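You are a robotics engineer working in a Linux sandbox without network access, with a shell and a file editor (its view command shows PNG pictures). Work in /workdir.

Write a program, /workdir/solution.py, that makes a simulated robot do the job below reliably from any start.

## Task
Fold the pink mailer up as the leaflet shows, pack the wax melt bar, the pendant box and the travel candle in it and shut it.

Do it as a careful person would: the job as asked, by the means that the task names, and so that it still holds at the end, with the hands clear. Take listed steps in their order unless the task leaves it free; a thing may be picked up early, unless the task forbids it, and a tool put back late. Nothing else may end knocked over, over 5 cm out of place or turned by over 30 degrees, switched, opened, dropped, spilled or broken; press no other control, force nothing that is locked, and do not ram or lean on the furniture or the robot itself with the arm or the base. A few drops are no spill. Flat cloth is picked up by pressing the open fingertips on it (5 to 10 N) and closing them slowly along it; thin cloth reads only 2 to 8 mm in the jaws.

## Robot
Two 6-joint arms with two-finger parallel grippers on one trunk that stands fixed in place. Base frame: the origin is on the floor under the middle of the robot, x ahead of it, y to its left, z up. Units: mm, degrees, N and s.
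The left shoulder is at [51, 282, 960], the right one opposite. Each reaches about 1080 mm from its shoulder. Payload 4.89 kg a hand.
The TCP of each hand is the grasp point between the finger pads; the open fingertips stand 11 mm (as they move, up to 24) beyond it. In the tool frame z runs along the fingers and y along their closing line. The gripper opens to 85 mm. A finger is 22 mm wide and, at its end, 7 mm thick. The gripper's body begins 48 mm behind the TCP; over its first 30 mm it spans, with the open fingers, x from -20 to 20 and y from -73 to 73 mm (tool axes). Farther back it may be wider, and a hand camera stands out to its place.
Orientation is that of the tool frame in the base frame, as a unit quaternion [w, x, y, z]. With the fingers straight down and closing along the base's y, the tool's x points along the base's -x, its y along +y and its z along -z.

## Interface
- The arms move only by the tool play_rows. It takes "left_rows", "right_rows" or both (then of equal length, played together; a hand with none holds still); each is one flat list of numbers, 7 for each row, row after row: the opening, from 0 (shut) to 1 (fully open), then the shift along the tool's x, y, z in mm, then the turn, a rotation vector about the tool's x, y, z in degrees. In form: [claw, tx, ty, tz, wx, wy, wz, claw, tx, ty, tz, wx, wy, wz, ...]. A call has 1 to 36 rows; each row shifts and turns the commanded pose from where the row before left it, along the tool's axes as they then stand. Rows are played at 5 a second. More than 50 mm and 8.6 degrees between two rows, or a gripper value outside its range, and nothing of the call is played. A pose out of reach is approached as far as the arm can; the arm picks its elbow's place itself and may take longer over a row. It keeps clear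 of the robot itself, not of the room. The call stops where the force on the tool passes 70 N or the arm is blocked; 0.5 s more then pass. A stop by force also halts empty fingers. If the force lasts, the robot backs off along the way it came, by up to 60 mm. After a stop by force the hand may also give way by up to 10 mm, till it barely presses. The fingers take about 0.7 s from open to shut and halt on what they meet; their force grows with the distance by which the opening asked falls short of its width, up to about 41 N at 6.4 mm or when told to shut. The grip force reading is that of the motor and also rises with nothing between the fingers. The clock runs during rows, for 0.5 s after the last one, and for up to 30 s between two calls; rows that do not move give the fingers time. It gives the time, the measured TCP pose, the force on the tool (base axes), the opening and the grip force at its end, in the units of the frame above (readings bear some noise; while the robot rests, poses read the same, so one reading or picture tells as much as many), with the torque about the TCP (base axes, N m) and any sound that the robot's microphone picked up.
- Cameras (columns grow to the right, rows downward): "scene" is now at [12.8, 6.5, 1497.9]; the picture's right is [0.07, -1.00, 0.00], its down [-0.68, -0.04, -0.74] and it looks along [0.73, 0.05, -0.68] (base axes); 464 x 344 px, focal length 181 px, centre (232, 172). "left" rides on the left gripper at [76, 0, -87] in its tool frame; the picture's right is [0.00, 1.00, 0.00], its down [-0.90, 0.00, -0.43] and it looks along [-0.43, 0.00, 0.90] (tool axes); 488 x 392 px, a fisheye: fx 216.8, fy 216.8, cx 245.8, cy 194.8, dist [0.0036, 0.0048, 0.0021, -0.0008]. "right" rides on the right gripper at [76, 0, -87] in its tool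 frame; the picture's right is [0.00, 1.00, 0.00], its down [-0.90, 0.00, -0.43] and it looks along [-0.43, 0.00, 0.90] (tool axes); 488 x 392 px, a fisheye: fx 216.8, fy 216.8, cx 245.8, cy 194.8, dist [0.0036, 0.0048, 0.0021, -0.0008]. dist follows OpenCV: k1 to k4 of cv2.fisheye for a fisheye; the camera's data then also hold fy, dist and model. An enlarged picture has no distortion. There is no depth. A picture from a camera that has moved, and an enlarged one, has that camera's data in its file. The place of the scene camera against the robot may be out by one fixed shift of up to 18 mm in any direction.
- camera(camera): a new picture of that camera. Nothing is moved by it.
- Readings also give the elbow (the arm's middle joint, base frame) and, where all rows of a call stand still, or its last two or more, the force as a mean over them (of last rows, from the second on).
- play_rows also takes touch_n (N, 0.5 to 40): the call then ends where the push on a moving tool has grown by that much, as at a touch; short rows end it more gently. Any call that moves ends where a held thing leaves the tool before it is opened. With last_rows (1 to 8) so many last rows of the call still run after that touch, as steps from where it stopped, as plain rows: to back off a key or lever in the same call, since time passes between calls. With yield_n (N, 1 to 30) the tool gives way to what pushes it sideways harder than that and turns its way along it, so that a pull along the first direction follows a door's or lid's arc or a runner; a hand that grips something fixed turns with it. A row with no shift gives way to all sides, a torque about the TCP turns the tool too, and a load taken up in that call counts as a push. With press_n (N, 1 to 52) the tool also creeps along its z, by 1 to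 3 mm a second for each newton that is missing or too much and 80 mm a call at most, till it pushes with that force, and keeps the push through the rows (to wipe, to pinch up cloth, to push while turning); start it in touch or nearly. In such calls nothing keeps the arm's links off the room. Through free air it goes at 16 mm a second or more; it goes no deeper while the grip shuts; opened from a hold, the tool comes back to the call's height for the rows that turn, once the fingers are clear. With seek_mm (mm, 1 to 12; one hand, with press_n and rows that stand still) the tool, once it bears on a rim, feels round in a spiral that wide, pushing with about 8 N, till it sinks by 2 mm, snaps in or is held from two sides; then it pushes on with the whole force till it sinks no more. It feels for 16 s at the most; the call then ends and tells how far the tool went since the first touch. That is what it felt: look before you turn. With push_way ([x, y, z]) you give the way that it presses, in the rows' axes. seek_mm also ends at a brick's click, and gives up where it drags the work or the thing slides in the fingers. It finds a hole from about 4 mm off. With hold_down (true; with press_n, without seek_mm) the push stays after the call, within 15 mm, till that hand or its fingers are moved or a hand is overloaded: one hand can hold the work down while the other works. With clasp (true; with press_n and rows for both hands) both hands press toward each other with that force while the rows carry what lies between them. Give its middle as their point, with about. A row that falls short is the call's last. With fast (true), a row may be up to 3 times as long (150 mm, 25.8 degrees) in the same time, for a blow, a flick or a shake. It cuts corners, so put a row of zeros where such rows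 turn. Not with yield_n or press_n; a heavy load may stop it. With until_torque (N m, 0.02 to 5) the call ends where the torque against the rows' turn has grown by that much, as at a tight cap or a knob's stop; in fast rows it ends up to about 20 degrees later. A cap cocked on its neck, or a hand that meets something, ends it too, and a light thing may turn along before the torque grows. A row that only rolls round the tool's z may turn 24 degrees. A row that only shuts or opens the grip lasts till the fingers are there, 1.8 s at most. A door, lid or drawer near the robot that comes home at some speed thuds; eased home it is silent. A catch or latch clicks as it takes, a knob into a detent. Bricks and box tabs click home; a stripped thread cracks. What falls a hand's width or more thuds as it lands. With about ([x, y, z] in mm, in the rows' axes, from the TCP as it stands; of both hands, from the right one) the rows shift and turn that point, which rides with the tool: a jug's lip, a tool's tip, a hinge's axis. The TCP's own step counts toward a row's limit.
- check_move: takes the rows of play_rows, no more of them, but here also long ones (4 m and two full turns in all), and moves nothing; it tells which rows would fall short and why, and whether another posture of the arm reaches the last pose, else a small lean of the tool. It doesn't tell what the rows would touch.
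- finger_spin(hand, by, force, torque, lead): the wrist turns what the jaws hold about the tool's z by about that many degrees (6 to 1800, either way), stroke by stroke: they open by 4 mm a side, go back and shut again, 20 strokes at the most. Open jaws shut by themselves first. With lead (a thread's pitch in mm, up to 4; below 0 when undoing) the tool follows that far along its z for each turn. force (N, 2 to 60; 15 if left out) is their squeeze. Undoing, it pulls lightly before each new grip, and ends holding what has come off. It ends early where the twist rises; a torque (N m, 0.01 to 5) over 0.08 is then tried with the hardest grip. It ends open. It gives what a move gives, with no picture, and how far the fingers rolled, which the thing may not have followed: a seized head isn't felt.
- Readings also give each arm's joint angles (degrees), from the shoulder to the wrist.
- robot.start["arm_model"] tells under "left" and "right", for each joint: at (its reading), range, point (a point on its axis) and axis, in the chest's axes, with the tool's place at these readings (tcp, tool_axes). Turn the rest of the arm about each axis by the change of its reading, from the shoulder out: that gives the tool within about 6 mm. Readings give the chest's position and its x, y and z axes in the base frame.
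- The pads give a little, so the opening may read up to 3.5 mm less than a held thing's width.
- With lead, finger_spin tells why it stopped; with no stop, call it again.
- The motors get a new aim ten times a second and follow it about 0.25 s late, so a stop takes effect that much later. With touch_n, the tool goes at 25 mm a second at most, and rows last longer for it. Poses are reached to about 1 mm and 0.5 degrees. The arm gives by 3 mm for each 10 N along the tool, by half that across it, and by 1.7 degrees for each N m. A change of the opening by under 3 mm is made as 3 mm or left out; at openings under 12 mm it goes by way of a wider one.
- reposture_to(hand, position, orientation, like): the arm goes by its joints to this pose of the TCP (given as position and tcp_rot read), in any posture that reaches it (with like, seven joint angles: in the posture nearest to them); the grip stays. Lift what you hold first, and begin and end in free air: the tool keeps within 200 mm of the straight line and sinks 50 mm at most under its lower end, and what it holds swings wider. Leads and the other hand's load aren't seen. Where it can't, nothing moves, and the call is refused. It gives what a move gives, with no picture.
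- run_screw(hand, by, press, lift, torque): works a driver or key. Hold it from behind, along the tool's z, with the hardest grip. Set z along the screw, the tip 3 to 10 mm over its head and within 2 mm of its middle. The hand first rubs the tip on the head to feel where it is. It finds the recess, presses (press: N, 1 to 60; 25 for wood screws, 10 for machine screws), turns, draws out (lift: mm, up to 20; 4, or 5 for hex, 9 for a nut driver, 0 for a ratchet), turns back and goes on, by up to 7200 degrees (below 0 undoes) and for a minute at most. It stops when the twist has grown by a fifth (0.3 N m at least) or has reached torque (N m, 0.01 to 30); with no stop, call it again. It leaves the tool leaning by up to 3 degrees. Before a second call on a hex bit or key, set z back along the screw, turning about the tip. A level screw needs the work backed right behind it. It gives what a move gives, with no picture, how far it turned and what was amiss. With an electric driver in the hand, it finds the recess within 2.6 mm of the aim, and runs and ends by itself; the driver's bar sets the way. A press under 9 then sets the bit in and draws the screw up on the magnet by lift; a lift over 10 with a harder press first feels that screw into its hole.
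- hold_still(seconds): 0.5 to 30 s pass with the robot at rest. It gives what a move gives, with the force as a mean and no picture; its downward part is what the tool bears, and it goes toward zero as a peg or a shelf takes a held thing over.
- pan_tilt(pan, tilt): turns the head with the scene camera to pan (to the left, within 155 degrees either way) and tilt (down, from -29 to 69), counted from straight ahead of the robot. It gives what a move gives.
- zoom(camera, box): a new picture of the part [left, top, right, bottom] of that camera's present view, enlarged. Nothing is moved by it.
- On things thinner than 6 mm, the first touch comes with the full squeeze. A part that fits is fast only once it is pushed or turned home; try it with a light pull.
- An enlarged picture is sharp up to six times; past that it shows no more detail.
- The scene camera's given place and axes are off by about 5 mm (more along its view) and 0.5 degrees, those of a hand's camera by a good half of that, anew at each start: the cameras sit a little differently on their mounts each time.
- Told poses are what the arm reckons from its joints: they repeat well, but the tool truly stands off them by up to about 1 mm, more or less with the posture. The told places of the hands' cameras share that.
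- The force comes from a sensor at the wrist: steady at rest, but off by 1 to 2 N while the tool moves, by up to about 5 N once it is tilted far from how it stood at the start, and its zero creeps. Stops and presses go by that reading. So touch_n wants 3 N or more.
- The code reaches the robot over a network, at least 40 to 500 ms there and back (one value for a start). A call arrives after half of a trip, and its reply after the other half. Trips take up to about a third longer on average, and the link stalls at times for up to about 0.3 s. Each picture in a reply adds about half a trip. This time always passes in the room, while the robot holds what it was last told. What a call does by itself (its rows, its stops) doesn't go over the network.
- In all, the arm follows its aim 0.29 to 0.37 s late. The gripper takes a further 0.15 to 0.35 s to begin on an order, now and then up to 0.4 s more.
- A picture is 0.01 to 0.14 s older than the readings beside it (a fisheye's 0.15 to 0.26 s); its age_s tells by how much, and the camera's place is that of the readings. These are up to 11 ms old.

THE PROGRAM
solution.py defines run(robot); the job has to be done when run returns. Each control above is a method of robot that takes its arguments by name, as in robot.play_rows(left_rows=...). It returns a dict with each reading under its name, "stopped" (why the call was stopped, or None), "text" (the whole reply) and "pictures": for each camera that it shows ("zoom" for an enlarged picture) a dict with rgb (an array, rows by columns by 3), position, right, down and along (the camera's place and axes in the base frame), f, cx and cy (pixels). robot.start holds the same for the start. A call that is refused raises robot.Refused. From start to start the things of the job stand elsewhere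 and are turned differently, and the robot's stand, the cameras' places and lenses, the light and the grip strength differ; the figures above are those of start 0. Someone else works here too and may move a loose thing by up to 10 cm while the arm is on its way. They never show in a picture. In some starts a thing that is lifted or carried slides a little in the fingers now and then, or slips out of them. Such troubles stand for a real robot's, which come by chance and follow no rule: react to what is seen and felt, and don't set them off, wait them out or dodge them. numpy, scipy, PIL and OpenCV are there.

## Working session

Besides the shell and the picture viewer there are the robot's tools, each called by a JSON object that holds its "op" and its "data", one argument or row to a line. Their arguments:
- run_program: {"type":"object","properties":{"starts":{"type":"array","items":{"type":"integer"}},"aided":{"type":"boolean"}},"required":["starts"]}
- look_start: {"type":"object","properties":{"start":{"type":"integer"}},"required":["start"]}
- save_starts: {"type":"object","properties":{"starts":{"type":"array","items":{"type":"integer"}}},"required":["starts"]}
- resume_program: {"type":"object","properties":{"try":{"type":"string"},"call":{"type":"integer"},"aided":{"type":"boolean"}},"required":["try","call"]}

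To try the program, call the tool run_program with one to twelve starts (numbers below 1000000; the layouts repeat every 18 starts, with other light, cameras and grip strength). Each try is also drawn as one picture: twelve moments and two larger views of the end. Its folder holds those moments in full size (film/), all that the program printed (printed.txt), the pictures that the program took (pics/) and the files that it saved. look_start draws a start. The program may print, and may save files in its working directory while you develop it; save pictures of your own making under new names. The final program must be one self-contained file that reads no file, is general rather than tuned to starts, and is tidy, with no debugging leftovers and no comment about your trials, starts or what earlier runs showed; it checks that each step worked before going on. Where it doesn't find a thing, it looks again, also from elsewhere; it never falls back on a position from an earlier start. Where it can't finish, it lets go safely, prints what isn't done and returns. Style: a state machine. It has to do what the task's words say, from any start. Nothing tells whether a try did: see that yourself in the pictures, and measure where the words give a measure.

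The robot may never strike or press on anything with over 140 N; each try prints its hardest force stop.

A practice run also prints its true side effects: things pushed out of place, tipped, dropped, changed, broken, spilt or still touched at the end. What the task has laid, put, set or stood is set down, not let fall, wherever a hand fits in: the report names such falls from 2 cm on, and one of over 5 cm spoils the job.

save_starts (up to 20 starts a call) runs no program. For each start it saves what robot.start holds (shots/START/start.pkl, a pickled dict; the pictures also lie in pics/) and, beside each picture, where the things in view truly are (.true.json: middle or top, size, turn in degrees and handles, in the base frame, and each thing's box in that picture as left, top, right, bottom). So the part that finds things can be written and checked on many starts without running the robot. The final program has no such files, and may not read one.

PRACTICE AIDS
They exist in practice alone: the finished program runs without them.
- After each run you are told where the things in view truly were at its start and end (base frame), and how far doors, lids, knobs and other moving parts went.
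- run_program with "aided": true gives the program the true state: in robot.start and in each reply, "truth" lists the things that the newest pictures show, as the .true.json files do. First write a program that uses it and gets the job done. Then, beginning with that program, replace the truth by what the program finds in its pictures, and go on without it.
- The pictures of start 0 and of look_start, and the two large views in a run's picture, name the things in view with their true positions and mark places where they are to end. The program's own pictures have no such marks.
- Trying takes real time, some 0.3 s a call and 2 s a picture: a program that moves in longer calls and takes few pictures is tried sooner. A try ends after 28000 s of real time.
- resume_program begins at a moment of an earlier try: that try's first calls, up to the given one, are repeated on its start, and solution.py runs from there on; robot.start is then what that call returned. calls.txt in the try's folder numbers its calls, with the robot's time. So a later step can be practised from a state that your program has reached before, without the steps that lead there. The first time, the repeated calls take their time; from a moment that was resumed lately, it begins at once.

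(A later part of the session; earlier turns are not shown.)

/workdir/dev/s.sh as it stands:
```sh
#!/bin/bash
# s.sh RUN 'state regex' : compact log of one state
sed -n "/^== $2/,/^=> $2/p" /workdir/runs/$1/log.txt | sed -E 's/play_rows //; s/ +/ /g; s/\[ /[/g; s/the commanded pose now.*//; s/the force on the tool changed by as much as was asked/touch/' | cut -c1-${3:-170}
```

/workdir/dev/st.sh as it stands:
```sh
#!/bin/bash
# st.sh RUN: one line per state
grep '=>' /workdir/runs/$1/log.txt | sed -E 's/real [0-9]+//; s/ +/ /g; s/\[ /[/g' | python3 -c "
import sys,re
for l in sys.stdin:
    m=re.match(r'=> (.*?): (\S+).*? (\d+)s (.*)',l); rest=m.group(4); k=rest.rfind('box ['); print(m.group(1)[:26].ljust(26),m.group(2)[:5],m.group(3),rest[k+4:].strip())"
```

{"op": "run_program", "data": {
  "starts": [225,360,380,400,419,440,459,479,502,521],
  "aided": true
}}

```text
start 225: the program ran to its end; ended at 849 s after 313 calls; force stops 0; side effects: none; picture: runs/047_start225/film.png
truly, at the start (base frame, mm): pink mailer middle [754.0, 175.0, 741.0], turned -85.0 degrees; wax melt bar middle [932.0, -257.0, 752.0], turned 169.0 degrees; pink mailer inside top [758.0, 176.0, 743.0], turned -85.0 degrees; pendant box middle [953.0, -175.0, 752.0], turned 162.0 degrees; travel candle middle [974.0, -93.0, 752.0], turned 172.0 degrees; pink mailer front wall middle [666.0, 168.0, 741.0], turned to 0.0 degrees (shut 90.0, open 0.0); pink mailer left front ear middle [658.0, 281.0, 741.0], turned to -0.0 degrees (shut 90.0, open 0.0); pink mailer left outer wall middle [743.0, 302.0, 741.0], turned to -0.0 degrees (shut 90.0, open 0.0); pink mailer right front ear middle [677.0, 54.0, 741.0], turned to -0.0 degrees (shut 90.0, open 0.0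); pink mailer left wall top middle [739.0, 339.0, 741.0], turned to 0.0 degrees (shut 90.0, open 0.0); pink mailer left inner wall middle [736.0, 376.0, 741.0], turned to 0.0 degrees (shut 90.0, open 0.0); pink mailer back wall middle [842.0, 183.0, 741.0], turned to -0.0 degrees (shut 90.0, open 0.0); pink mailer right outer wall middle [765.0, 48.0, 741.0], turned to -0.0 degrees (shut 90.0, open 0.0); pink mailer left back ear middle [830.0, 296.0, 741.0], turned to 0.0 degrees (shut 90.0, open 0.0); pink mailer right wall top middle [768.0, 11.0, 741.0], turned to 0.0 degrees (shut 90.0, open 0.0); pink mailer right back ear middle [850.0, 69.0, 741.0], turned to 0.0 degrees (shut 90.0, open 0.0)
truly, at the end (base frame, mm): pink mailer middle [701.0, 170.0, 741.0], turned -89.0 degrees; pink mailer right wall top middle [703.0, 80.0, 810.0], turned to 90.1 degrees (shut 90.0, open 0.0); pink mailer right outer wall middle [703.0, 77.0, 776.0], turned to 89.6 degrees (shut 90.0, open 0.0); pink mailer left wall top middle [699.0, 261.0, 810.0], turned to 88.4 degrees (shut 90.0, open 0.0); pink mailer right lid wing middle [704.0, 90.0, 782.0], turned to 92.5 degrees (shut 90.0, open 0.0); pink mailer left outer wall middle [699.0, 264.0, 776.0], turned to 89.6 degrees (shut 90.0, open 0.0); pink mailer left inner wall middle [699.0, 257.0, 776.0], turned to 91.0 degrees (shut 90.0, open 0.0); pink mailer lid middle [701.0, 170.0, 807.0], turned to 91.4 degrees (shut 90.0, open 0.0); pink mailer front wall middle [647.0, 169.0, 775.0], turned to 89.3 degrees (shut 90.0, open 0.0); order tray middle [953.0, -175.0, 745.0], turned 166.0 degrees
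truly, parts that move: pink mailer front wall turns from 90 (shut) to 0 (open) degrees: 0 at the start, -3 to 89.8 on the way, 89.3 at the end; pink mailer left front ear turns from 90 (shut) to 0 (open) degrees: -0 at the start, -0 to 154 on the way, 89.5 at the end; pink mailer left outer wall turns from 90 (shut) to 0 (open) degrees: -0 at the start, -0 to 90.4 on the way, 89.6 at the end; pink mailer right front ear turns from 90 (shut) to 0 (open) degrees: -0 at the start, -0 to 157.5 on the way, 90 at the end; pink mailer left wall top turns from 90 (shut) to 0 (open) degrees: 0 at the start, 0 to 99.4 on the way, 88.4 at the end; pink mailer left inner wall turns from 90 (shut) to 0 (open) degrees: 0 at the start, 0 to 108.9 on the way, 91 at the end; pink mailer back wall turns from 90 (shut) to 0 (open) degrees: -0 at the start, -0.3 to 159.1 on the way, 91 at the end; pink mailer right outer wall turns from 90 (shut) to 0 (open) degrees: -0 at the start, -0 to 90.5 on the way, 89.6 at the end
The mailer is folded, packed and shut.

start 360: the program ran to its end; ended at 826 s after 310 calls; force stops 0; side effects: none; picture: runs/047_start360/film.png
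truly, at the start (base frame, mm): pink mailer middle [772.0, 156.0, 741.0], turned -88.0 degrees; wax melt bar middle [1012.0, -197.0, 752.0], turned -73.0 degrees; pink mailer inside top [776.0, 156.0, 743.0], turned -88.0 degrees; pendant box middle [929.0, -217.0, 752.0], turned -80.0 degrees; travel candle middle [847.0, -237.0, 752.0], turned -70.0 degrees; pink mailer front wall middle [685.0, 152.0, 741.0], turned to 0.0 degrees (shut 90.0, open 0.0); pink mailer left front ear middle [681.0, 266.0, 741.0], turned to -0.0 degrees (shut 90.0, open 0.0); pink mailer right front ear middle [691.0, 39.0, 741.0], turned to -0.0 degrees (shut 90.0, open 0.0); pink mailer left outer wall middle [767.0, 284.0, 741.0], turned to -0.0 degrees (shut 90.0, open 0.0); pink mailer left wall top middle [765.0, 321.0, 741.0], turned to 0.0 degrees (shut 90.0, open 0.0); pink mailer right outer wall middle [778.0, 29.0, 741.0], turned to -0.0 degrees (shut 90.0, open 0.0); pink mailer left inner wall middle [764.0, 358.0, 741.0], turned to 0.0 degrees (shut 90.0, open 0.0); pink mailer right wall top middle [779.0, -9.0, 741.0], turned to 0.0 degrees (shut 90.0, open 0.0); pink mailer back wall middle [860.0, 160.0, 741.0], turned to -0.0 degrees (shut 90.0, open 0.0); pink mailer right inner wall middle [781.0, -45.0, 741.0], turned to 0.0 degrees (shut 90.0, open 0.0); pink mailer left back ear middle [854.0, 274.0, 741.0], turned to 0.0 degrees (shut 90.0, open 0.0)
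truly, at the end (base frame, mm): pink mailer middle [698.0, 170.0, 741.0], turned -90.0 degrees; pink mailer right wall top middle [698.0, 80.0, 810.0], turned to 89.3 degrees (shut 90.0, open 0.0); pink mailer right outer wall middle [698.0, 76.0, 776.0], turned to 89.6 degrees (shut 90.0, open 0.0); pink mailer right lid wing middle [700.0, 89.0, 782.0], turned to 92.3 degrees (shut 90.0, open 0.0); pink mailer left wall top middle [698.0, 260.0, 810.0], turned to 89.4 degrees (shut 90.0, open 0.0); pink mailer left outer wall middle [698.0, 263.0, 776.0], turned to 89.6 degrees (shut 90.0, open 0.0); pink mailer left inner wall middle [698.0, 256.0, 776.0], turned to 90.0 degrees (shut 90.0, open 0.0); pink mailer lid middle [699.0, 170.0, 807.0], turned to 91.4 degrees (shut 90.0, open 0.0); pink mailer front wall middle [644.0, 170.0, 775.0], turned to 89.3 degrees (shut 90.0, open 0.0); order tray middle [929.0, -217.0, 745.0], turned -76.0 degrees
truly, parts that move: pink mailer front wall turns from 90 (shut) to 0 (open) degrees: 0 at the start, -3.2 to 90.1 on the way, 89.3 at the end; pink mailer left front ear turns from 90 (shut) to 0 (open) degrees: -0 at the start, -0 to 153.8 on the way, 89.5 at the end; pink mailer right front ear turns from 90 (shut) to 0 (open) degrees: -0 at the start, -0 to 155.5 on the way, 89.5 at the end; pink mailer left outer wall turns from 90 (shut) to 0 (open) degrees: -0 at the start, -0.3 to 90.4 on the way, 89.6 at the end; pink mailer left wall top turns from 90 (shut) to 0 (open) degrees: 0 at the start, 0 to 99.3 on the way, 89.4 at the end; pink mailer right outer wall turns from 90 (shut) to 0 (open) degrees: -0 at the start, -0 to 90.4 on the way, 89.6 at the end; pink mailer left inner wall turns from 90 (shut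) to 0 (open) degrees: 0 at the start, 0 to 109.2 on the way, 90 at the end; pink mailer right wall top turns from 90 (shut) to 0 (open) degrees: 0 at the start, 0 to 99.1 on the way, 89.3 at the end
The mailer is folded, packed and shut.

start 380: the program ran to its end; ended at 815 s after 304 calls; force stops 0; side effects: none; picture: runs/047_start380/film.png
truly, at the start (base frame, mm): pink mailer middle [756.0, 175.0, 741.0], turned -93.0 degrees; wax melt bar middle [774.0, -315.0, 752.0], turned -165.0 degrees; pink mailer inside top [760.0, 175.0, 743.0], turned -93.0 degrees; pendant box middle [757.0, -232.0, 752.0], turned -172.0 degrees; travel candle middle [739.0, -149.0, 752.0], turned -162.0 degrees; pink mailer left front ear middle [676.0, 294.0, 741.0], turned to -0.0 degrees (shut 90.0, open 0.0); pink mailer front wall middle [669.0, 180.0, 741.0], turned to 0.0 degrees (shut 90.0, open 0.0); order tray middle [757.0, -232.0, 745.0], turned -168.0 degrees; pink mailer left outer wall middle [763.0, 302.0, 741.0], turned to -0.0 degrees (shut 90.0, open 0.0); pink mailer left wall top middle [766.0, 340.0, 741.0], turned to 0.0 degrees (shut 90.0, open 0.0); pink mailer right front ear middle [663.0, 66.0, 741.0], turned to -0.0 degrees (shut 90.0, open 0.0); pink mailer left inner wall middle [768.0, 376.0, 741.0], turned to 0.0 degrees (shut 90.0, open 0.0); pink mailer left back ear middle [849.0, 284.0, 741.0], turned to 0.0 degrees (shut 90.0, open 0.0); pink mailer back wall middle [844.0, 170.0, 741.0], turned to -0.0 degrees (shut 90.0, open 0.0); pink mailer right outer wall middle [749.0, 48.0, 741.0], turned to -0.0 degrees (shut 90.0, open 0.0); pink mailer right wall top middle [747.0, 10.0, 741.0], turned to 0.0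 degrees (shut 90.0, open 0.0)
truly, at the end (base frame, mm): pink mailer middle [699.0, 169.0, 741.0], turned -91.0 degrees; pink mailer right wall top middle [698.0, 79.0, 810.0], turned to 88.5 degrees (shut 90.0, open 0.0); pink mailer right outer wall middle [698.0, 75.0, 776.0], turned to 89.6 degrees (shut 90.0, open 0.0); pink mailer right lid wing middle [700.0, 88.0, 782.0], turned to 92.2 degrees (shut 90.0, open 0.0); pink mailer left wall top middle [701.0, 259.0, 810.0], turned to 88.4 degrees (shut 90.0, open 0.0); pink mailer left outer wall middle [701.0, 263.0, 776.0], turned to 89.6 degrees (shut 90.0, open 0.0); pink mailer left inner wall middle [701.0, 255.0, 776.0], turned to 91.0 degrees (shut 90.0, open 0.0); pink mailer lid middle [700.0, 169.0, 807.0], turned to 91.4 degrees (shut 90.0, open 0.0); pink mailer front wall middle [645.0, 170.0, 775.0], turned to 89.4 degrees (shut 90.0, open 0.0); order tray middle [757.0, -231.0, 745.0], turned -168.0 degrees
truly, parts that move: pink mailer left front ear turns from 90 (shut) to 0 (open) degrees: -0 at the start, -0 to 154 on the way, 89.5 at the end; pink mailer front wall turns from 90 (shut) to 0 (open) degrees: 0 at the start, -3 to 89.8 on the way, 89.4 at the end; pink mailer left outer wall turns from 90 (shut) to 0 (open) degrees: -0 at the start, -1 to 90.4 on the way, 89.6 at the end; pink mailer left wall top turns from 90 (shut) to 0 (open) degrees: 0 at the start, 0 to 99.3 on the way, 88.4 at the end; pink mailer right front ear turns from 90 (shut) to 0 (open) degrees: -0 at the start, -0 to 156.1 on the way, 89.6 at the end; pink mailer left inner wall turns from 90 (shut) to 0 (open) degrees: 0 at the start, 0 to 108 on the way, 91 at the end; pink mailer left back ear turns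 from 90 (shut) to 0 (open) degrees: 0 at the start, -71.7 to 159.5 on the way, 89.5 at the end; pink mailer back wall turns from 90 (shut) to 0 (open) degrees: -0 at the start, -0.3 to 159.2 on the way, 91 at the end
The mailer is folded, packed and shut.

start 400: the program ran to its end; ended at 791 s after 317 calls; force stops 0; side effects: none; picture: runs/047_start400/film.png
truly, at the start (base frame, mm): pink mailer middle [757.0, 226.0, 741.0], turned -106.0 degrees; wax melt bar middle [864.0, -168.0, 752.0], turned -90.0 degrees; pink mailer inside top [761.0, 225.0, 743.0], turned -106.0 degrees; pendant box middle [779.0, -165.0, 752.0], turned -97.0 degrees; travel candle middle [694.0, -161.0, 752.0], turned -87.0 degrees; pink mailer left front ear middle [706.0, 359.0, 741.0], turned to -0.0 degrees (shut 90.0, open 0.0); pink mailer front wall middle [673.0, 250.0, 741.0], turned to 0.0 degrees (shut 90.0, open 0.0); pink mailer left outer wall middle [793.0, 348.0, 741.0], turned to -0.0 degrees (shut 90.0, open 0.0); pink mailer left wall top middle [803.0, 384.0, 741.0], turned to 0.0 degrees (shut 90.0, open 0.0); pink mailer left inner wall middle [814.0, 419.0, 741.0], turned to 0.0 degrees (shut 90.0, open 0.0); pink mailer right front ear middle [642.0, 141.0, 741.0], turned to -0.0 degrees (shut 90.0, open 0.0); order tray middle [779.0, -165.0, 745.0], turned -93.0 degrees; pink mailer left back ear middle [872.0, 311.0, 741.0], turned to 0.0 degrees (shut 90.0, open 0.0); pink mailer back wall middle [842.0, 201.0, 741.0], turned to -0.0 degrees (shut 90.0, open 0.0); pink mailer right inner wall middle [701.0, 32.0, 741.0], turned to 0.0 degrees (shut 90.0, open 0.0); pink mailer right outer wall middle [721.0, 103.0, 741.0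], turned to -0.0 degrees (shut 90.0, open 0.0)
truly, at the end (base frame, mm): pink mailer right wall top middle [696.0, 80.0, 810.0], turned to 87.3 degrees (shut 90.0, open 0.0); pink mailer right outer wall middle [696.0, 77.0, 776.0], turned to 89.6 degrees (shut 90.0, open 0.0); pink mailer right lid wing middle [697.0, 89.0, 782.0], turned to 92.0 degrees (shut 90.0, open 0.0); pink mailer left wall top middle [696.0, 261.0, 810.0], turned to 87.1 degrees (shut 90.0, open 0.0); pink mailer left outer wall middle [696.0, 264.0, 776.0], turned to 89.6 degrees (shut 90.0, open 0.0); pink mailer left inner wall middle [696.0, 257.0, 776.0], turned to 92.2 degrees (shut 90.0, open 0.0); pink mailer lid middle [696.0, 170.0, 807.0], turned to 91.4 degrees (shut 90.0, open 0.0); order tray middle [779.0, -164.0, 745.0], turned -93.0 degrees; pink mailer front wall middle [642.0, 170.0, 775.0], turned to 89.3 degrees (shut 90.0, open 0.0)
truly, parts that move: pink mailer left front ear turns from 90 (shut) to 0 (open) degrees: -0 at the start, -0 to 152.6 on the way, 89.5 at the end; pink mailer front wall turns from 90 (shut) to 0 (open) degrees: 0 at the start, -2.9 to 90.1 on the way, 89.3 at the end; pink mailer left outer wall turns from 90 (shut) to 0 (open) degrees: -0 at the start, -1.2 to 90.4 on the way, 89.6 at the end; pink mailer left wall top turns from 90 (shut) to 0 (open) degrees: 0 at the start, 0 to 99.3 on the way, 87.1 at the end; pink mailer left inner wall turns from 90 (shut) to 0 (open) degrees: 0 at the start, 0 to 110 on the way, 92.2 at the end; pink mailer right front ear turns from 90 (shut) to 0 (open) degrees: -0 at the start, -0 to 156.1 on the way, 89.8 at the end; pink mailer left back ear turns from 90 (shut) to 0 (open) degrees: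 0 at the start, -71.3 to 160.2 on the way, 89.5 at the end; pink mailer back wall turns from 90 (shut) to 0 (open) degrees: -0 at the start, -0.3 to 159 on the way, 91 at the end
Did not manage to take the travel candle (try 1).
The mailer is folded, packed and shut.

start 419: the program ran to its end; ended at 818 s after 311 calls; force stops 0; side effects: none; picture: runs/047_start419/film.png
truly, at the start (base frame, mm): pink mailer middle [728.0, 232.0, 741.0], turned -113.0 degrees; wax melt bar middle [922.0, -84.0, 752.0], turned -66.0 degrees; pink mailer inside top [732.0, 230.0, 743.0], turned -113.0 degrees; pendant box middle [843.0, -114.0, 752.0], turned -73.0 degrees; travel candle middle [763.0, -145.0, 752.0], turned -63.0 degrees; pink mailer front wall middle [648.0, 267.0, 741.0], turned to 0.0 degrees (shut 90.0, open 0.0); pink mailer right front ear middle [604.0, 162.0, 741.0], turned to -0.0 degrees (shut 90.0, open 0.0); pink mailer left front ear middle [694.0, 371.0, 741.0], turned to -0.0 degrees (shut 90.0, open 0.0); pink mailer right outer wall middle [678.0, 115.0, 741.0], turned to -0.0 degrees (shut 90.0, open 0.0); pink mailer right wall top middle [663.0, 80.0, 741.0], turned to 0.0 degrees (shut 90.0, open 0.0); pink mailer left outer wall middle [779.0, 349.0, 741.0], turned to -0.0 degrees (shut 90.0, open 0.0); pink mailer right inner wall middle [648.0, 47.0, 741.0], turned to 0.0 degrees (shut 90.0, open 0.0); pink mailer left wall top middle [794.0, 383.0, 741.0], turned to 0.0 degrees (shut 90.0, open 0.0); pink mailer back wall middle [809.0, 197.0, 741.0], turned to -0.0 degrees (shut 90.0, open 0.0); pink mailer right back ear middle [762.0, 93.0, 741.0], turned to 0.0 degrees (shut 90.0, open 0.0); order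 tray middle [843.0, -114.0, 745.0], turned -69.0 degrees
truly, at the end (base frame, mm): pink mailer middle [696.0, 171.0, 741.0], turned -90.0 degrees; pink mailer right wall top middle [697.0, 81.0, 810.0], turned to 88.0 degrees (shut 90.0, open 0.0); pink mailer right outer wall middle [697.0, 77.0, 776.0], turned to 89.6 degrees (shut 90.0, open 0.0); pink mailer right lid wing middle [698.0, 89.0, 782.0], turned to 91.1 degrees (shut 90.0, open 0.0); pink mailer left wall top middle [696.0, 261.0, 810.0], turned to 90.3 degrees (shut 90.0, open 0.0); pink mailer left outer wall middle [696.0, 264.0, 776.0], turned to 89.6 degrees (shut 90.0, open 0.0); pink mailer left inner wall middle [696.0, 257.0, 776.0], turned to 89.1 degrees (shut 90.0, open 0.0); pink mailer lid middle [697.0, 171.0, 807.0], turned to 91.4 degrees (shut 90.0, open 0.0); order tray middle [843.0, -114.0, 745.0], turned -69.0 degrees; pink mailer front wall middle [642.0, 171.0, 775.0], turned to 89.3 degrees (shut 90.0, open 0.0)
truly, parts that move: pink mailer front wall turns from 90 (shut) to 0 (open) degrees: 0 at the start, -3.1 to 90 on the way, 89.3 at the end; pink mailer right front ear turns from 90 (shut) to 0 (open) degrees: -0 at the start, -0 to 153 on the way, 89.5 at the end; pink mailer left front ear turns from 90 (shut) to 0 (open) degrees: -0 at the start, -0 to 153 on the way, 89.5 at the end; pink mailer right outer wall turns from 90 (shut) to 0 (open) degrees: -0 at the start, -0 to 90.4 on the way, 89.6 at the end; pink mailer right wall top turns from 90 (shut) to 0 (open) degrees: 0 at the start, 0 to 99.1 on the way, 88 at the end; pink mailer left outer wall turns from 90 (shut) to 0 (open) degrees: -0 at the start, -0.6 to 90.4 on the way, 89.6 at the end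; pink mailer right inner wall turns from 90 (shut) to 0 (open) degrees: 0 at the start, 0 to 109.8 on the way, 91.4 at the end; pink mailer left wall top turns from 90 (shut) to 0 (open) degrees: 0 at the start, 0 to 99.3 on the way, 90.3 at the end
The mailer is folded, packed and shut.

start 440: the program ran to its end; ended at 810 s after 314 calls; force stops 0; side effects: none; picture: runs/047_start440/film.png
truly, at the start (base frame, mm): pink mailer middle [742.0, 244.0, 741.0], turned -78.0 degrees; wax melt bar middle [920.0, 6.0, 752.0], turned 10.0 degrees; pink mailer inside top [746.0, 245.0, 743.0], turned -78.0 degrees; pendant box middle [930.0, -78.0, 752.0], turned 3.0 degrees; travel candle middle [940.0, -163.0, 752.0], turned 13.0 degrees; pink mailer left front ear middle [634.0, 338.0, 741.0], turned to -0.0 degrees (shut 90.0, open 0.0); pink mailer left wall top middle [708.0, 406.0, 741.0], turned to 0.0 degrees (shut 90.0, open 0.0); pink mailer left inner wall middle [700.0, 442.0, 741.0], turned to 0.0 degrees (shut 90.0, open 0.0); pink mailer left outer wall middle [716.0, 369.0, 741.0], turned to -0.0 degrees (shut 90.0, open 0.0); pink mailer front wall middle [656.0, 226.0, 741.0], turned to 0.0 degrees (shut 90.0, open 0.0); pink mailer left back ear middle [803.0, 374.0, 741.0], turned to 0.0 degrees (shut 90.0, open 0.0); pink mailer back wall middle [828.0, 263.0, 741.0], turned to -0.0 degrees (shut 90.0, open 0.0); pink mailer left lid wing middle [890.0, 385.0, 741.0], turned to 0.0 degrees (shut 90.0, open 0.0); pink mailer right front ear middle [681.0, 115.0, 741.0], turned to -0.0 degrees (shut 90.0, open 0.0); pink mailer right outer wall middle [768.0, 120.0, 741.0], turned to -0.0 degrees (shut 90.0, open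 0.0); pink mailer lid middle [913.0, 280.0, 741.0], turned to -0.0 degrees (shut 90.0, open 0.0)
truly, at the end (base frame, mm): pink mailer middle [700.0, 172.0, 741.0], turned -91.0 degrees; pink mailer right wall top middle [699.0, 81.0, 810.0], turned to 88.6 degrees (shut 90.0, open 0.0); pink mailer right outer wall middle [699.0, 78.0, 776.0], turned to 89.6 degrees (shut 90.0, open 0.0); pink mailer right lid wing middle [701.0, 91.0, 782.0], turned to 92.6 degrees (shut 90.0, open 0.0); pink mailer left wall top middle [702.0, 262.0, 810.0], turned to 88.0 degrees (shut 90.0, open 0.0); pink mailer left outer wall middle [702.0, 265.0, 776.0], turned to 89.6 degrees (shut 90.0, open 0.0); pink mailer left inner wall middle [701.0, 258.0, 776.0], turned to 91.4 degrees (shut 90.0, open 0.0); pink mailer lid middle [701.0, 172.0, 807.0], turned to 91.4 degrees (shut 90.0, open 0.0); pink mailer front wall middle [646.0, 172.0, 775.0], turned to 89.4 degrees (shut 90.0, open 0.0); order tray middle [930.0, -78.0, 745.0], turned 7.0 degrees
truly, parts that move: pink mailer left front ear turns from 90 (shut) to 0 (open) degrees: -0 at the start, -0 to 153.3 on the way, 89.5 at the end; pink mailer left wall top turns from 90 (shut) to 0 (open) degrees: 0 at the start, 0 to 99.3 on the way, 88 at the end; pink mailer left inner wall turns from 90 (shut) to 0 (open) degrees: 0 at the start, 0 to 108.8 on the way, 91.4 at the end; pink mailer left outer wall turns from 90 (shut) to 0 (open) degrees: -0 at the start, -0.2 to 90.4 on the way, 89.6 at the end; pink mailer front wall turns from 90 (shut) to 0 (open) degrees: 0 at the start, -3.1 to 90 on the way, 89.4 at the end; pink mailer left back ear turns from 90 (shut) to 0 (open) degrees: 0 at the start, -68.8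 to 159 on the way, 89.5 at the end; pink mailer back wall turns from 90 (shut) to 0 (open) degrees: -0 at the start, -0.4 to 158.3 on the way, 91 at the end; pink mailer left lid wing turns from 90 (shut) to 0 (open) degrees: 0 at the start, 0 to 155.2 on the way, 92.3 at the end
The mailer is folded, packed and shut.

start 459: the program ran to its end; ended at 819 s after 314 calls; force stops 0; side effects: none; picture: runs/047_start459/film.png
truly, at the start (base frame, mm): pink mailer middle [754.0, 175.0, 741.0], turned -85.0 degrees; wax melt bar middle [932.0, -257.0, 752.0], turned 169.0 degrees; pink mailer inside top [758.0, 176.0, 743.0], turned -85.0 degrees; pendant box middle [953.0, -175.0, 752.0], turned 162.0 degrees; travel candle middle [974.0, -93.0, 752.0], turned 172.0 degrees; pink mailer left front ear middle [658.0, 281.0, 741.0], turned to -0.0 degrees (shut 90.0, open 0.0); order tray middle [953.0, -175.0, 745.0], turned 166.0 degrees; pink mailer right inner wall middle [771.0, -26.0, 741.0], turned to 0.0 degrees (shut 90.0, open 0.0); pink mailer front wall middle [666.0, 168.0, 741.0], turned to 0.0 degrees (shut 90.0, open 0.0); pink mailer left outer wall middle [743.0, 302.0, 741.0], turned to -0.0 degrees (shut 90.0, open 0.0); pink mailer left wall top middle [739.0, 339.0, 741.0], turned to 0.0 degrees (shut 90.0, open 0.0); pink mailer left inner wall middle [736.0, 376.0, 741.0], turned to 0.0 degrees (shut 90.0, open 0.0); pink mailer right wall top middle [768.0, 11.0, 741.0], turned to 0.0 degrees (shut 90.0, open 0.0); yellow rainbow t-shirt middle [994.0, -449.0, 773.0], its own corners (two of the hem, then the upper outer ends) [[928.0, -452.0, 741.0], [984.0, -454.0, 741.0], [1022.0, -548.0, 741.0], [936.0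, -371.0, 746.0]], the middle of its top edge [1077.0, -455.0, 742.0], 20% lying open; pink mailer right front ear middle [677.0, 54.0, 741.0], turned to -0.0 degrees (shut 90.0, open 0.0); pink mailer right outer wall middle [765.0, 48.0, 741.0], turned to -0.0 degrees (shut 90.0, open 0.0)
truly, at the end (base frame, mm): pink mailer middle [699.0, 170.0, 741.0], turned -90.0 degrees; pink mailer right wall top middle [698.0, 80.0, 810.0], turned to 87.2 degrees (shut 90.0, open 0.0); pink mailer right outer wall middle [698.0, 77.0, 776.0], turned to 89.6 degrees (shut 90.0, open 0.0); pink mailer right lid wing middle [700.0, 90.0, 782.0], turned to 93.1 degrees (shut 90.0, open 0.0); pink mailer left wall top middle [700.0, 261.0, 810.0], turned to 89.0 degrees (shut 90.0, open 0.0); pink mailer left outer wall middle [700.0, 264.0, 776.0], turned to 89.6 degrees (shut 90.0, open 0.0); pink mailer left inner wall middle [700.0, 257.0, 776.0], turned to 90.4 degrees (shut 90.0, open 0.0); pink mailer lid middle [699.0, 170.0, 807.0], turned to 91.4 degrees (shut 90.0, open 0.0); pink mailer front wall middle [645.0, 171.0, 775.0], turned to 89.3 degrees (shut 90.0, open 0.0); order tray middle [953.0, -175.0, 745.0], turned 166.0 degrees
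truly, parts that move: pink mailer left front ear turns from 90 (shut) to 0 (open) degrees: -0 at the start, -0 to 153.8 on the way, 89.5 at the end; pink mailer right inner wall turns from 90 (shut) to 0 (open) degrees: 0 at the start, 0 to 108.3 on the way, 92.2 at the end; pink mailer front wall turns from 90 (shut) to 0 (open) degrees: 0 at the start, -3 to 90 on the way, 89.3 at the end; pink mailer left outer wall turns from 90 (shut) to 0 (open) degrees: -0 at the start, -0 to 90.4 on the way, 89.6 at the end; pink mailer left wall top turns from 90 (shut) to 0 (open) degrees: 0 at the start, 0 to 99.3 on the way, 89 at the end; pink mailer left inner wall turns from 90 (shut) to 0 (open) degrees: 0 at the start, 0 to 106.4 on the way, 90.4 at the end; pink mailer right wall top turns from 90 (shut) to 0 (open) degrees: 0 at the start, 0 to 99 on the way, 87.2 at the end; pink mailer right front ear turns from 90 (shut) to 0 (open) degrees: -0 at the start, -0 to 156.9 on the way, 89.8 at the end
The mailer is folded, packed and shut.

start 479: the program ran to its end; ended at 759 s after 297 calls; force stops 0; side effects: none; picture: runs/047_start479/film.png
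truly, at the start (base frame, mm): pink mailer middle [747.0, 59.0, 741.0], turned -85.0 degrees; wax melt bar middle [742.0, -408.0, 752.0], turned -170.0 degrees; pink mailer inside top [751.0, 60.0, 743.0], turned -85.0 degrees; pendant box middle [732.0, -324.0, 752.0], turned -177.0 degrees; travel candle middle [723.0, -240.0, 752.0], turned -167.0 degrees; pink mailer left front ear middle [650.0, 165.0, 741.0], turned to -0.0 degrees (shut 90.0, open 0.0); pink mailer front wall middle [660.0, 51.0, 741.0], turned to 0.0 degrees (shut 90.0, open 0.0); order tray middle [732.0, -324.0, 745.0], turned -173.0 degrees; pink mailer left outer wall middle [735.0, 186.0, 741.0], turned to -0.0 degrees (shut 90.0, open 0.0); pink mailer left wall top middle [732.0, 224.0, 741.0], turned to 0.0 degrees (shut 90.0, open 0.0); pink mailer right front ear middle [672.0, -62.0, 741.0], turned to -0.0 degrees (shut 90.0, open 0.0); pink mailer left inner wall middle [728.0, 260.0, 741.0], turned to 0.0 degrees (shut 90.0, open 0.0); pink mailer left back ear middle [823.0, 181.0, 741.0], turned to 0.0 degrees (shut 90.0, open 0.0); pink mailer right outer wall middle [759.0, -68.0, 741.0], turned to -0.0 degrees (shut 90.0, open 0.0); pink mailer back wall middle [835.0, 68.0, 741.0], turned to -0.0 degrees (shut 90.0, open 0.0); pink mailer right wall top middle [763.0, -105.0, 741.0], turned to 0.0 degrees (shut 90.0, open 0.0)
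truly, at the end (base frame, mm): pink mailer right wall top middle [697.0, 79.0, 810.0], turned to 88.2 degrees (shut 90.0, open 0.0); pink mailer right outer wall middle [697.0, 76.0, 776.0], turned to 89.6 degrees (shut 90.0, open 0.0); pink mailer right lid wing middle [699.0, 88.0, 782.0], turned to 92.1 degrees (shut 90.0, open 0.0); pink mailer left wall top middle [698.0, 260.0, 810.0], turned to 88.3 degrees (shut 90.0, open 0.0); pink mailer left outer wall middle [698.0, 263.0, 776.0], turned to 89.6 degrees (shut 90.0, open 0.0); pink mailer left inner wall middle [698.0, 256.0, 776.0], turned to 91.1 degrees (shut 90.0, open 0.0); pink mailer lid middle [698.0, 169.0, 807.0], turned to 91.4 degrees (shut 90.0, open 0.0); pink mailer front wall middle [644.0, 170.0, 775.0], turned to 89.3 degrees (shut 90.0, open 0.0); order tray middle [732.0, -323.0, 745.0], turned -173.0 degrees
truly, parts that move: pink mailer left front ear turns from 90 (shut) to 0 (open) degrees: -0 at the start, -0 to 155.5 on the way, 89.5 at the end; pink mailer front wall turns from 90 (shut) to 0 (open) degrees: 0 at the start, -3 to 90 on the way, 89.3 at the end; pink mailer left outer wall turns from 90 (shut) to 0 (open) degrees: -0 at the start, -0 to 90.4 on the way, 89.6 at the end; pink mailer left wall top turns from 90 (shut) to 0 (open) degrees: 0 at the start, 0 to 99.4 on the way, 88.3 at the end; pink mailer right front ear turns from 90 (shut) to 0 (open) degrees: -0 at the start, -0 to 155.2 on the way, 89.5 at the end; pink mailer left inner wall turns from 90 (shut) to 0 (open) degrees: 0 at the start, 0 to 109.8 on the way, 91.1 at the end; pink mailer left back ear turns from 90 (shut) to 0 (open) degrees: 0 at the start, -71.3 to 159.3 on the way, 89.5 at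 the end; pink mailer right outer wall turns from 90 (shut) to 0 (open) degrees: -0 at the start, -0 to 90.4 on the way, 89.6 at the end
The mailer is folded, packed and shut.

start 502: the program ran to its end; ended at 473 s after 178 calls; force stops 0; side effects: none; picture: runs/047_start502/film.png
truly, at the start (base frame, mm): pink mailer middle [768.0, 235.0, 741.0], turned -106.0 degrees; wax melt bar middle [779.0, -254.0, 752.0], turned -171.0 degrees; pink mailer inside top [772.0, 234.0, 743.0], turned -106.0 degrees; pendant box middle [769.0, -169.0, 752.0], turned -178.0 degrees; travel candle middle [760.0, -85.0, 752.0], turned -168.0 degrees; order tray middle [769.0, -169.0, 745.0], turned -174.0 degrees; pink mailer left front ear middle [717.0, 369.0, 741.0], turned to -0.0 degrees (shut 90.0, open 0.0); pink mailer front wall middle [684.0, 260.0, 741.0], turned to 0.0 degrees (shut 90.0, open 0.0); pink mailer left outer wall middle [804.0, 358.0, 741.0], turned to -0.0 degrees (shut 90.0, open 0.0); pink mailer left wall top middle [814.0, 394.0, 741.0], turned to 0.0 degrees (shut 90.0, open 0.0); pink mailer right inner wall middle [711.0, 42.0, 741.0], turned to 0.0 degrees (shut 90.0, open 0.0); pink mailer left inner wall middle [824.0, 429.0, 741.0], turned to 0.0 degrees (shut 90.0, open 0.0); pink mailer right front ear middle [653.0, 150.0, 741.0], turned to -0.0 degrees (shut 90.0, open 0.0); pink mailer left back ear middle [883.0, 320.0, 741.0], turned to 0.0 degrees (shut 90.0, open 0.0); pink mailer right wall top middle [722.0, 77.0, 741.0], turned to 0.0 degrees (shut 90.0, open 0.0); pink mailer back wall middle [852.0, 211.0, 741.0], turned to -0.0 degrees (shut 90.0, open 0.0)
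truly, at the end (base frame, mm): pink mailer middle [639.0, 248.0, 741.0], turned -93.0 degrees; wax melt bar middle [779.0, -254.0, 752.0], turned -171.0 degrees; pink mailer inside top [643.0, 248.0, 743.0], turned -93.0 degrees; pendant box middle [769.0, -169.0, 752.0], turned -178.0 degrees; travel candle middle [760.0, -85.0, 752.0], turned -168.0 degrees; pink mailer left front ear middle [589.0, 340.0, 782.0], turned to 90.9 degrees (shut 90.0, open 0.0); pink mailer front wall middle [565.0, 252.0, 769.0], turned to 53.3 degrees (shut 90.0, open 0.0); pink mailer left back ear middle [682.0, 335.0, 779.0], turned to 92.5 degrees (shut 90.0, open 0.0); pink mailer right front ear middle [581.0, 161.0, 782.0], turned to 90.4 degrees (shut 90.0, open 0.0); pink mailer right lid wing middle [729.0, 137.0, 854.0], turned to 0.0 degrees (shut 90.0, open 0.0); pink mailer left outer wall middle [645.0, 376.0, 742.0], turned to 0.0 degrees (shut 90.0, open 0.0); pink mailer right inner wall middle [632.0, 93.0, 797.0], turned to 38.7 degrees (shut 90.0, open 0.0); pink mailer lid middle [734.0, 244.0, 854.0], turned to -12.5 degrees (shut 90.0, open 0.0); pink mailer left lid wing middle [738.0, 351.0, 854.0], turned to 0.0 degrees (shut 90.0, open 0.0); pink mailer left wall top middle [647.0, 413.0, 742.0], turned to 0.0 degrees (shut 90.0, open 0.0); pink mailer right back ear middle [674.0, 158.0, 779.0], turned to 92.0 degrees (shut 90.0, open 0.0)
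truly, parts that move: pink mailer left front ear turns from 90 (shut) to 0 (open) degrees: -0 at the start, -0 to 153.3 on the way, 90.9 at the end; pink mailer front wall turns from 90 (shut) to 0 (open) degrees: 0 at the start, -3 to 92.5 on the way, 53.3 at the end; pink mailer left outer wall turns from 90 (shut) to 0 (open) degrees: -0 at the start, -0 to 0.3 on the way, 0 at the end; pink mailer left wall top turns from 90 (shut) to 0 (open) degrees: 0 at the start, 0 to 0 on the way, 0 at the end; pink mailer right inner wall turns from 90 (shut) to 0 (open) degrees: 0 at the start, 0 to 85 on the way, 38.7 at the end; pink mailer left inner wall turns from 90 (shut) to 0 (open) degrees: 0 at the start, 0 to 0 on the way, 0 at the end; pink mailer right front ear turns from 90 (shut) to 0 (open) degrees: -0 at the start, -0 to 154.4 on the way, 90.4 at the end; pink mailer left back ear turns from 90 (shut) to 0 (open) degrees: 0 at the start, -72.9 to 156.4 on the way, 92.5 at the end
Did not manage to lock the right side wall (try 1).
Did not manage to lock the right side wall (try 2).
Did not manage to lock the right side wall (try 3).
Did not manage to lock the right side wall (try 4).
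Did not manage to lock the right side wall (try 5).
Did not manage to lock the right side wall (try 6).
Not done: lock the right side wall; pass the front wall to the right hand; roll the left side wall over; lock the left side wall; set the box on the table; take the wax melt bar; lay the wax melt bar in; push the wax melt bar aside; take the pendant box; lay the pendant box in; push the pendant box aside; take the travel candle; lay the travel candle in; fold the right wing; pass the rim to the right hand; fold the left wing; fold the tuck flap; shut the lid; clear the hands.

start 521: the program ran to its end; ended at 782 s after 307 calls; force stops 0; side effects: none; picture: runs/047_start521/film.png
truly, at the start (base frame, mm): pink mailer middle [733.0, 248.0, 741.0], turned -87.0 degrees; wax melt bar middle [733.0, -96.0, 752.0], turned 78.0 degrees; pink mailer inside top [737.0, 248.0, 743.0], turned -87.0 degrees; pendant box middle [815.0, -119.0, 752.0], turned 71.0 degrees; travel candle middle [897.0, -141.0, 752.0], turned 81.0 degrees; pink mailer front wall middle [645.0, 243.0, 741.0], turned to 0.0 degrees (shut 90.0, open 0.0); pink mailer left front ear middle [640.0, 356.0, 741.0], turned to -0.0 degrees (shut 90.0, open 0.0); pink mailer right front ear middle [653.0, 129.0, 741.0], turned to -0.0 degrees (shut 90.0, open 0.0); order tray middle [815.0, -119.0, 745.0], turned 75.0 degrees; pink mailer right inner wall middle [745.0, 47.0, 741.0], turned to 0.0 degrees (shut 90.0, open 0.0); pink mailer left outer wall middle [726.0, 375.0, 741.0], turned to -0.0 degrees (shut 90.0, open 0.0); pink mailer left wall top middle [723.0, 412.0, 741.0], turned to 0.0 degrees (shut 90.0, open 0.0); pink mailer right outer wall middle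 [741.0, 121.0, 741.0], turned to -0.0 degrees (shut 90.0, open 0.0); pink mailer right wall top middle [743.0, 83.0, 741.0], turned to 0.0 degrees (shut 90.0, open 0.0); pink mailer left inner wall middle [721.0, 449.0, 741.0], turned to 0.0 degrees (shut 90.0, open 0.0); pink mailer back wall middle [821.0, 253.0, 741.0], turned to -0.0 degrees (shut 90.0, open 0.0)
truly, at the end (base frame, mm): pink mailer right wall top middle [695.0, 79.0, 810.0], turned to 86.7 degrees (shut 90.0, open 0.0); pink mailer right outer wall middle [695.0, 76.0, 776.0], turned to 89.6 degrees (shut 90.0, open 0.0); pink mailer right lid wing middle [697.0, 88.0, 782.0], turned to 91.2 degrees (shut 90.0, open 0.0); pink mailer left wall top middle [695.0, 260.0, 809.0], turned to 91.0 degrees (shut 90.0, open 0.0); pink mailer left outer wall middle [695.0, 263.0, 776.0], turned to 89.6 degrees (shut 90.0, open 0.0); pink mailer left inner wall middle [695.0, 256.0, 776.0], turned to 88.4 degrees (shut 90.0, open 0.0); pink mailer lid middle [696.0, 170.0, 807.0], turned to 91.4 degrees (shut 90.0, open 0.0); order tray middle [816.0, -118.0, 745.0], turned 75.0 degrees; pink mailer tuck flap middle [644.0, 170.0, 775.0], turned to 88.2 degrees (shut 90.0, open 0.0); pink mailer front wall middle [641.0, 170.0, 775.0], turned to 89.3 degrees (shut 90.0, open 0.0)
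truly, parts that move: pink mailer front wall turns from 90 (shut) to 0 (open) degrees: 0 at the start, -3 to 89.9 on the way, 89.3 at the end; pink mailer left front ear turns from 90 (shut) to 0 (open) degrees: -0 at the start, -0 to 156.7 on the way, 89.5 at the end; pink mailer right front ear turns from 90 (shut) to 0 (open) degrees: -0 at the start, -0 to 152.1 on the way, 89.5 at the end; pink mailer right inner wall turns from 90 (shut) to 0 (open) degrees: 0 at the start, 0 to 109.7 on the way, 92.7 at the end; pink mailer left outer wall turns from 90 (shut) to 0 (open) degrees: -0 at the start, -0 to 90.4 on the way, 89.6 at the end; pink mailer left wall top turns from 90 (shut) to 0 (open) degrees: 0 at the start, 0 to 99.3 on the way, 91 at the end; pink mailer right outer wall turns from 90 (shut) to 0 (open) degrees: -0 at the start, -0 to 90.4 on the way, 89.6 at the end; pink mailer right wall top turns from 90 (shut) to 0 (open) degrees: 0 at the start, 0 to 98.8 on the way, 86.7 at the end
Did not manage to take the pendant box (try 1).
The mailer is folded, packed and shut.
```

```bash
cd /workdir; dev/st.sh 047_start502; dev/s.sh 047_start502 'roll the right' 190 | head -80
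```

```text
find the blank             True 1 [768. 235.] -16 z741 t0 err [-3.8 -2.6 3.9] -0.6
find the table's edge      True 6 [768. 235.] -16 z741 t0 err [-1.5 -2.1 2.3] -0.6
draw the blank near        True 23 [673. 248.] -1 z741 t0 err [-1.5 -2.1 0.6] -0.2
calibrate the cameras      True 51 [673. 248.] -1 z741 t0 err [0.5 0.1 -1.1] 0.5
draw the blank to the tabl True 67 [667. 248.] 0 z741 t0 err [-0.1 1. -0.9] 0.0
fold the back wall         True 136 [664. 248.] 0 z741 t0 err [-0.2 1.5 -0.9] -0.4
fold the front wall        True 164 [621. 247.] 0 z742 t1 err [-0.2 2.1 -0.9] 0.7
fold the left back ear     True 199 [621. 247.] 0 z742 t1 err [0.4 2.1 -0.9] 0.6
fold the left front ear    True 231 [621. 247.] 0 z742 t1 err [0.2 2.1 -0.9] 0.7
pass the front wall to the True 248 [621. 248.] 0 z742 t1 err [0.2 1.1 -0.9] 0.7
fold the right back ear    True 281 [622. 248.] 1 z742 t1 err [0.1 1.1 -0.9] -0.0
fold the right front ear   True 314 [622. 248.] 1 z742 t1 err [-0. 1.1 -0.9] -0.1
roll the right side wall o True 349 [622. 248.] 1 z742 t1 err [-0. 1.1 -0.9] -0.1
lock the right side wall   False 368 [622. 248.] 1 z742 t1 err [-0. 1.1 -0.9] -0.1
lock the right side wall   False 393 [623. 248.] 1 z742 t1 err [-1. 1.1 -0.9] -0.1
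lock the right side wall   False 411 [623. 248.] 1 z742 t1 err [-1. 0.7 -0.9] -0.1
lock the right side wall   False 429 [623. 248.] 1 z742 t1 err [-1. 0.7 -0.9] -0.1
lock the right side wall   False 447 [623. 248.] 1 z742 t1 err [-1. 0.1 -0.9] -0.1
lock the right side wall   False 464 [623. 248.] 1 z742 t1 err [-1. 0.3 -0.9] -0.1
== roll the right side wall over (after call 108)
 109 318s r 16r tips[14.1 -87.4 73.8] F[0.3 -0.3 0. ] gap 0.0 grip 23 | LFE=91 RFE=92 LBE=93 RBE=94 F=89 B=86 lid=-12
 110 322s r 16r tips[14.3 -86.4 60.4] F[-2.4 0. 5.9] gap 0.0 grip 19 touch_n=8 | LFE=91 RFE=92 LBE=93 RBE=96 F=89 B=86 lid=-12
 111 324s r 6r tips[13.6 -89. 82.7] F[0.1 -0.1 -1. ] gap 0.0 grip 24 | LFE=91 RFE=92 LBE=93 RBE=94 F=89 B=87 lid=-12
 112 328s r 16r tips[-60.8 -263.5 -32. ] F[1.7 -1.1 0.4] gap 0.0 grip 23 | LFE=91 RFE=92 LBE=93 RBE=94? F=89 B=87 lid=-12
 113 330s r 5r tips[-36.2 -213.3 -31.2] F[1.8 -1.2 0.2] gap 0.0 grip 24 | LFE=91 RFE=92 LBE=93 RBE=94? F=89 B=87 lid=-12?
 114 338s r 36r tips[-3.8 -59.3 109.9] F[0.6 -1.3 0.7] gap 0.0 grip 24 | LFE=91 RFE=92 LBE=93 RBE=94 F=89 B=87? RO=90 RT=35 RI=13 lid=-12
 115 341s r 13r tips[-4. -85.2 99.4] F[0.4 -0.7 1.2] gap 50.8 grip 0 | LFE=91 RFE=92 LBE=93 RBE=94 F=89 B=87? RO=90 RT=38 RI=11 lid=-12
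 116 349s r 35r tips[-3.8 -75.5 37.9] F[0.3 -0.1 2.3] gap 50.8 grip 1 | LFE=91 RFE=92 LBE=92 RBE=94 F=89 B=87 RO=90 RT=99 RI=32 lid=-12?
 117 349s camera | LFE=91 RFE=92 LBE=92 RBE=94 F=89 B=87 RO=90 RT=99 RI=32 lid=-12?
=> roll the right side wall over: True 349s real 697 LFE=91 RFE=92 LBE=92 RBE=94 F=89 B=87 RO=90 RT=99 RI=32 lid=-12? box [622. 248.] 1 z742 t1 err [-0. 1.1 -0.9] -0.1
```

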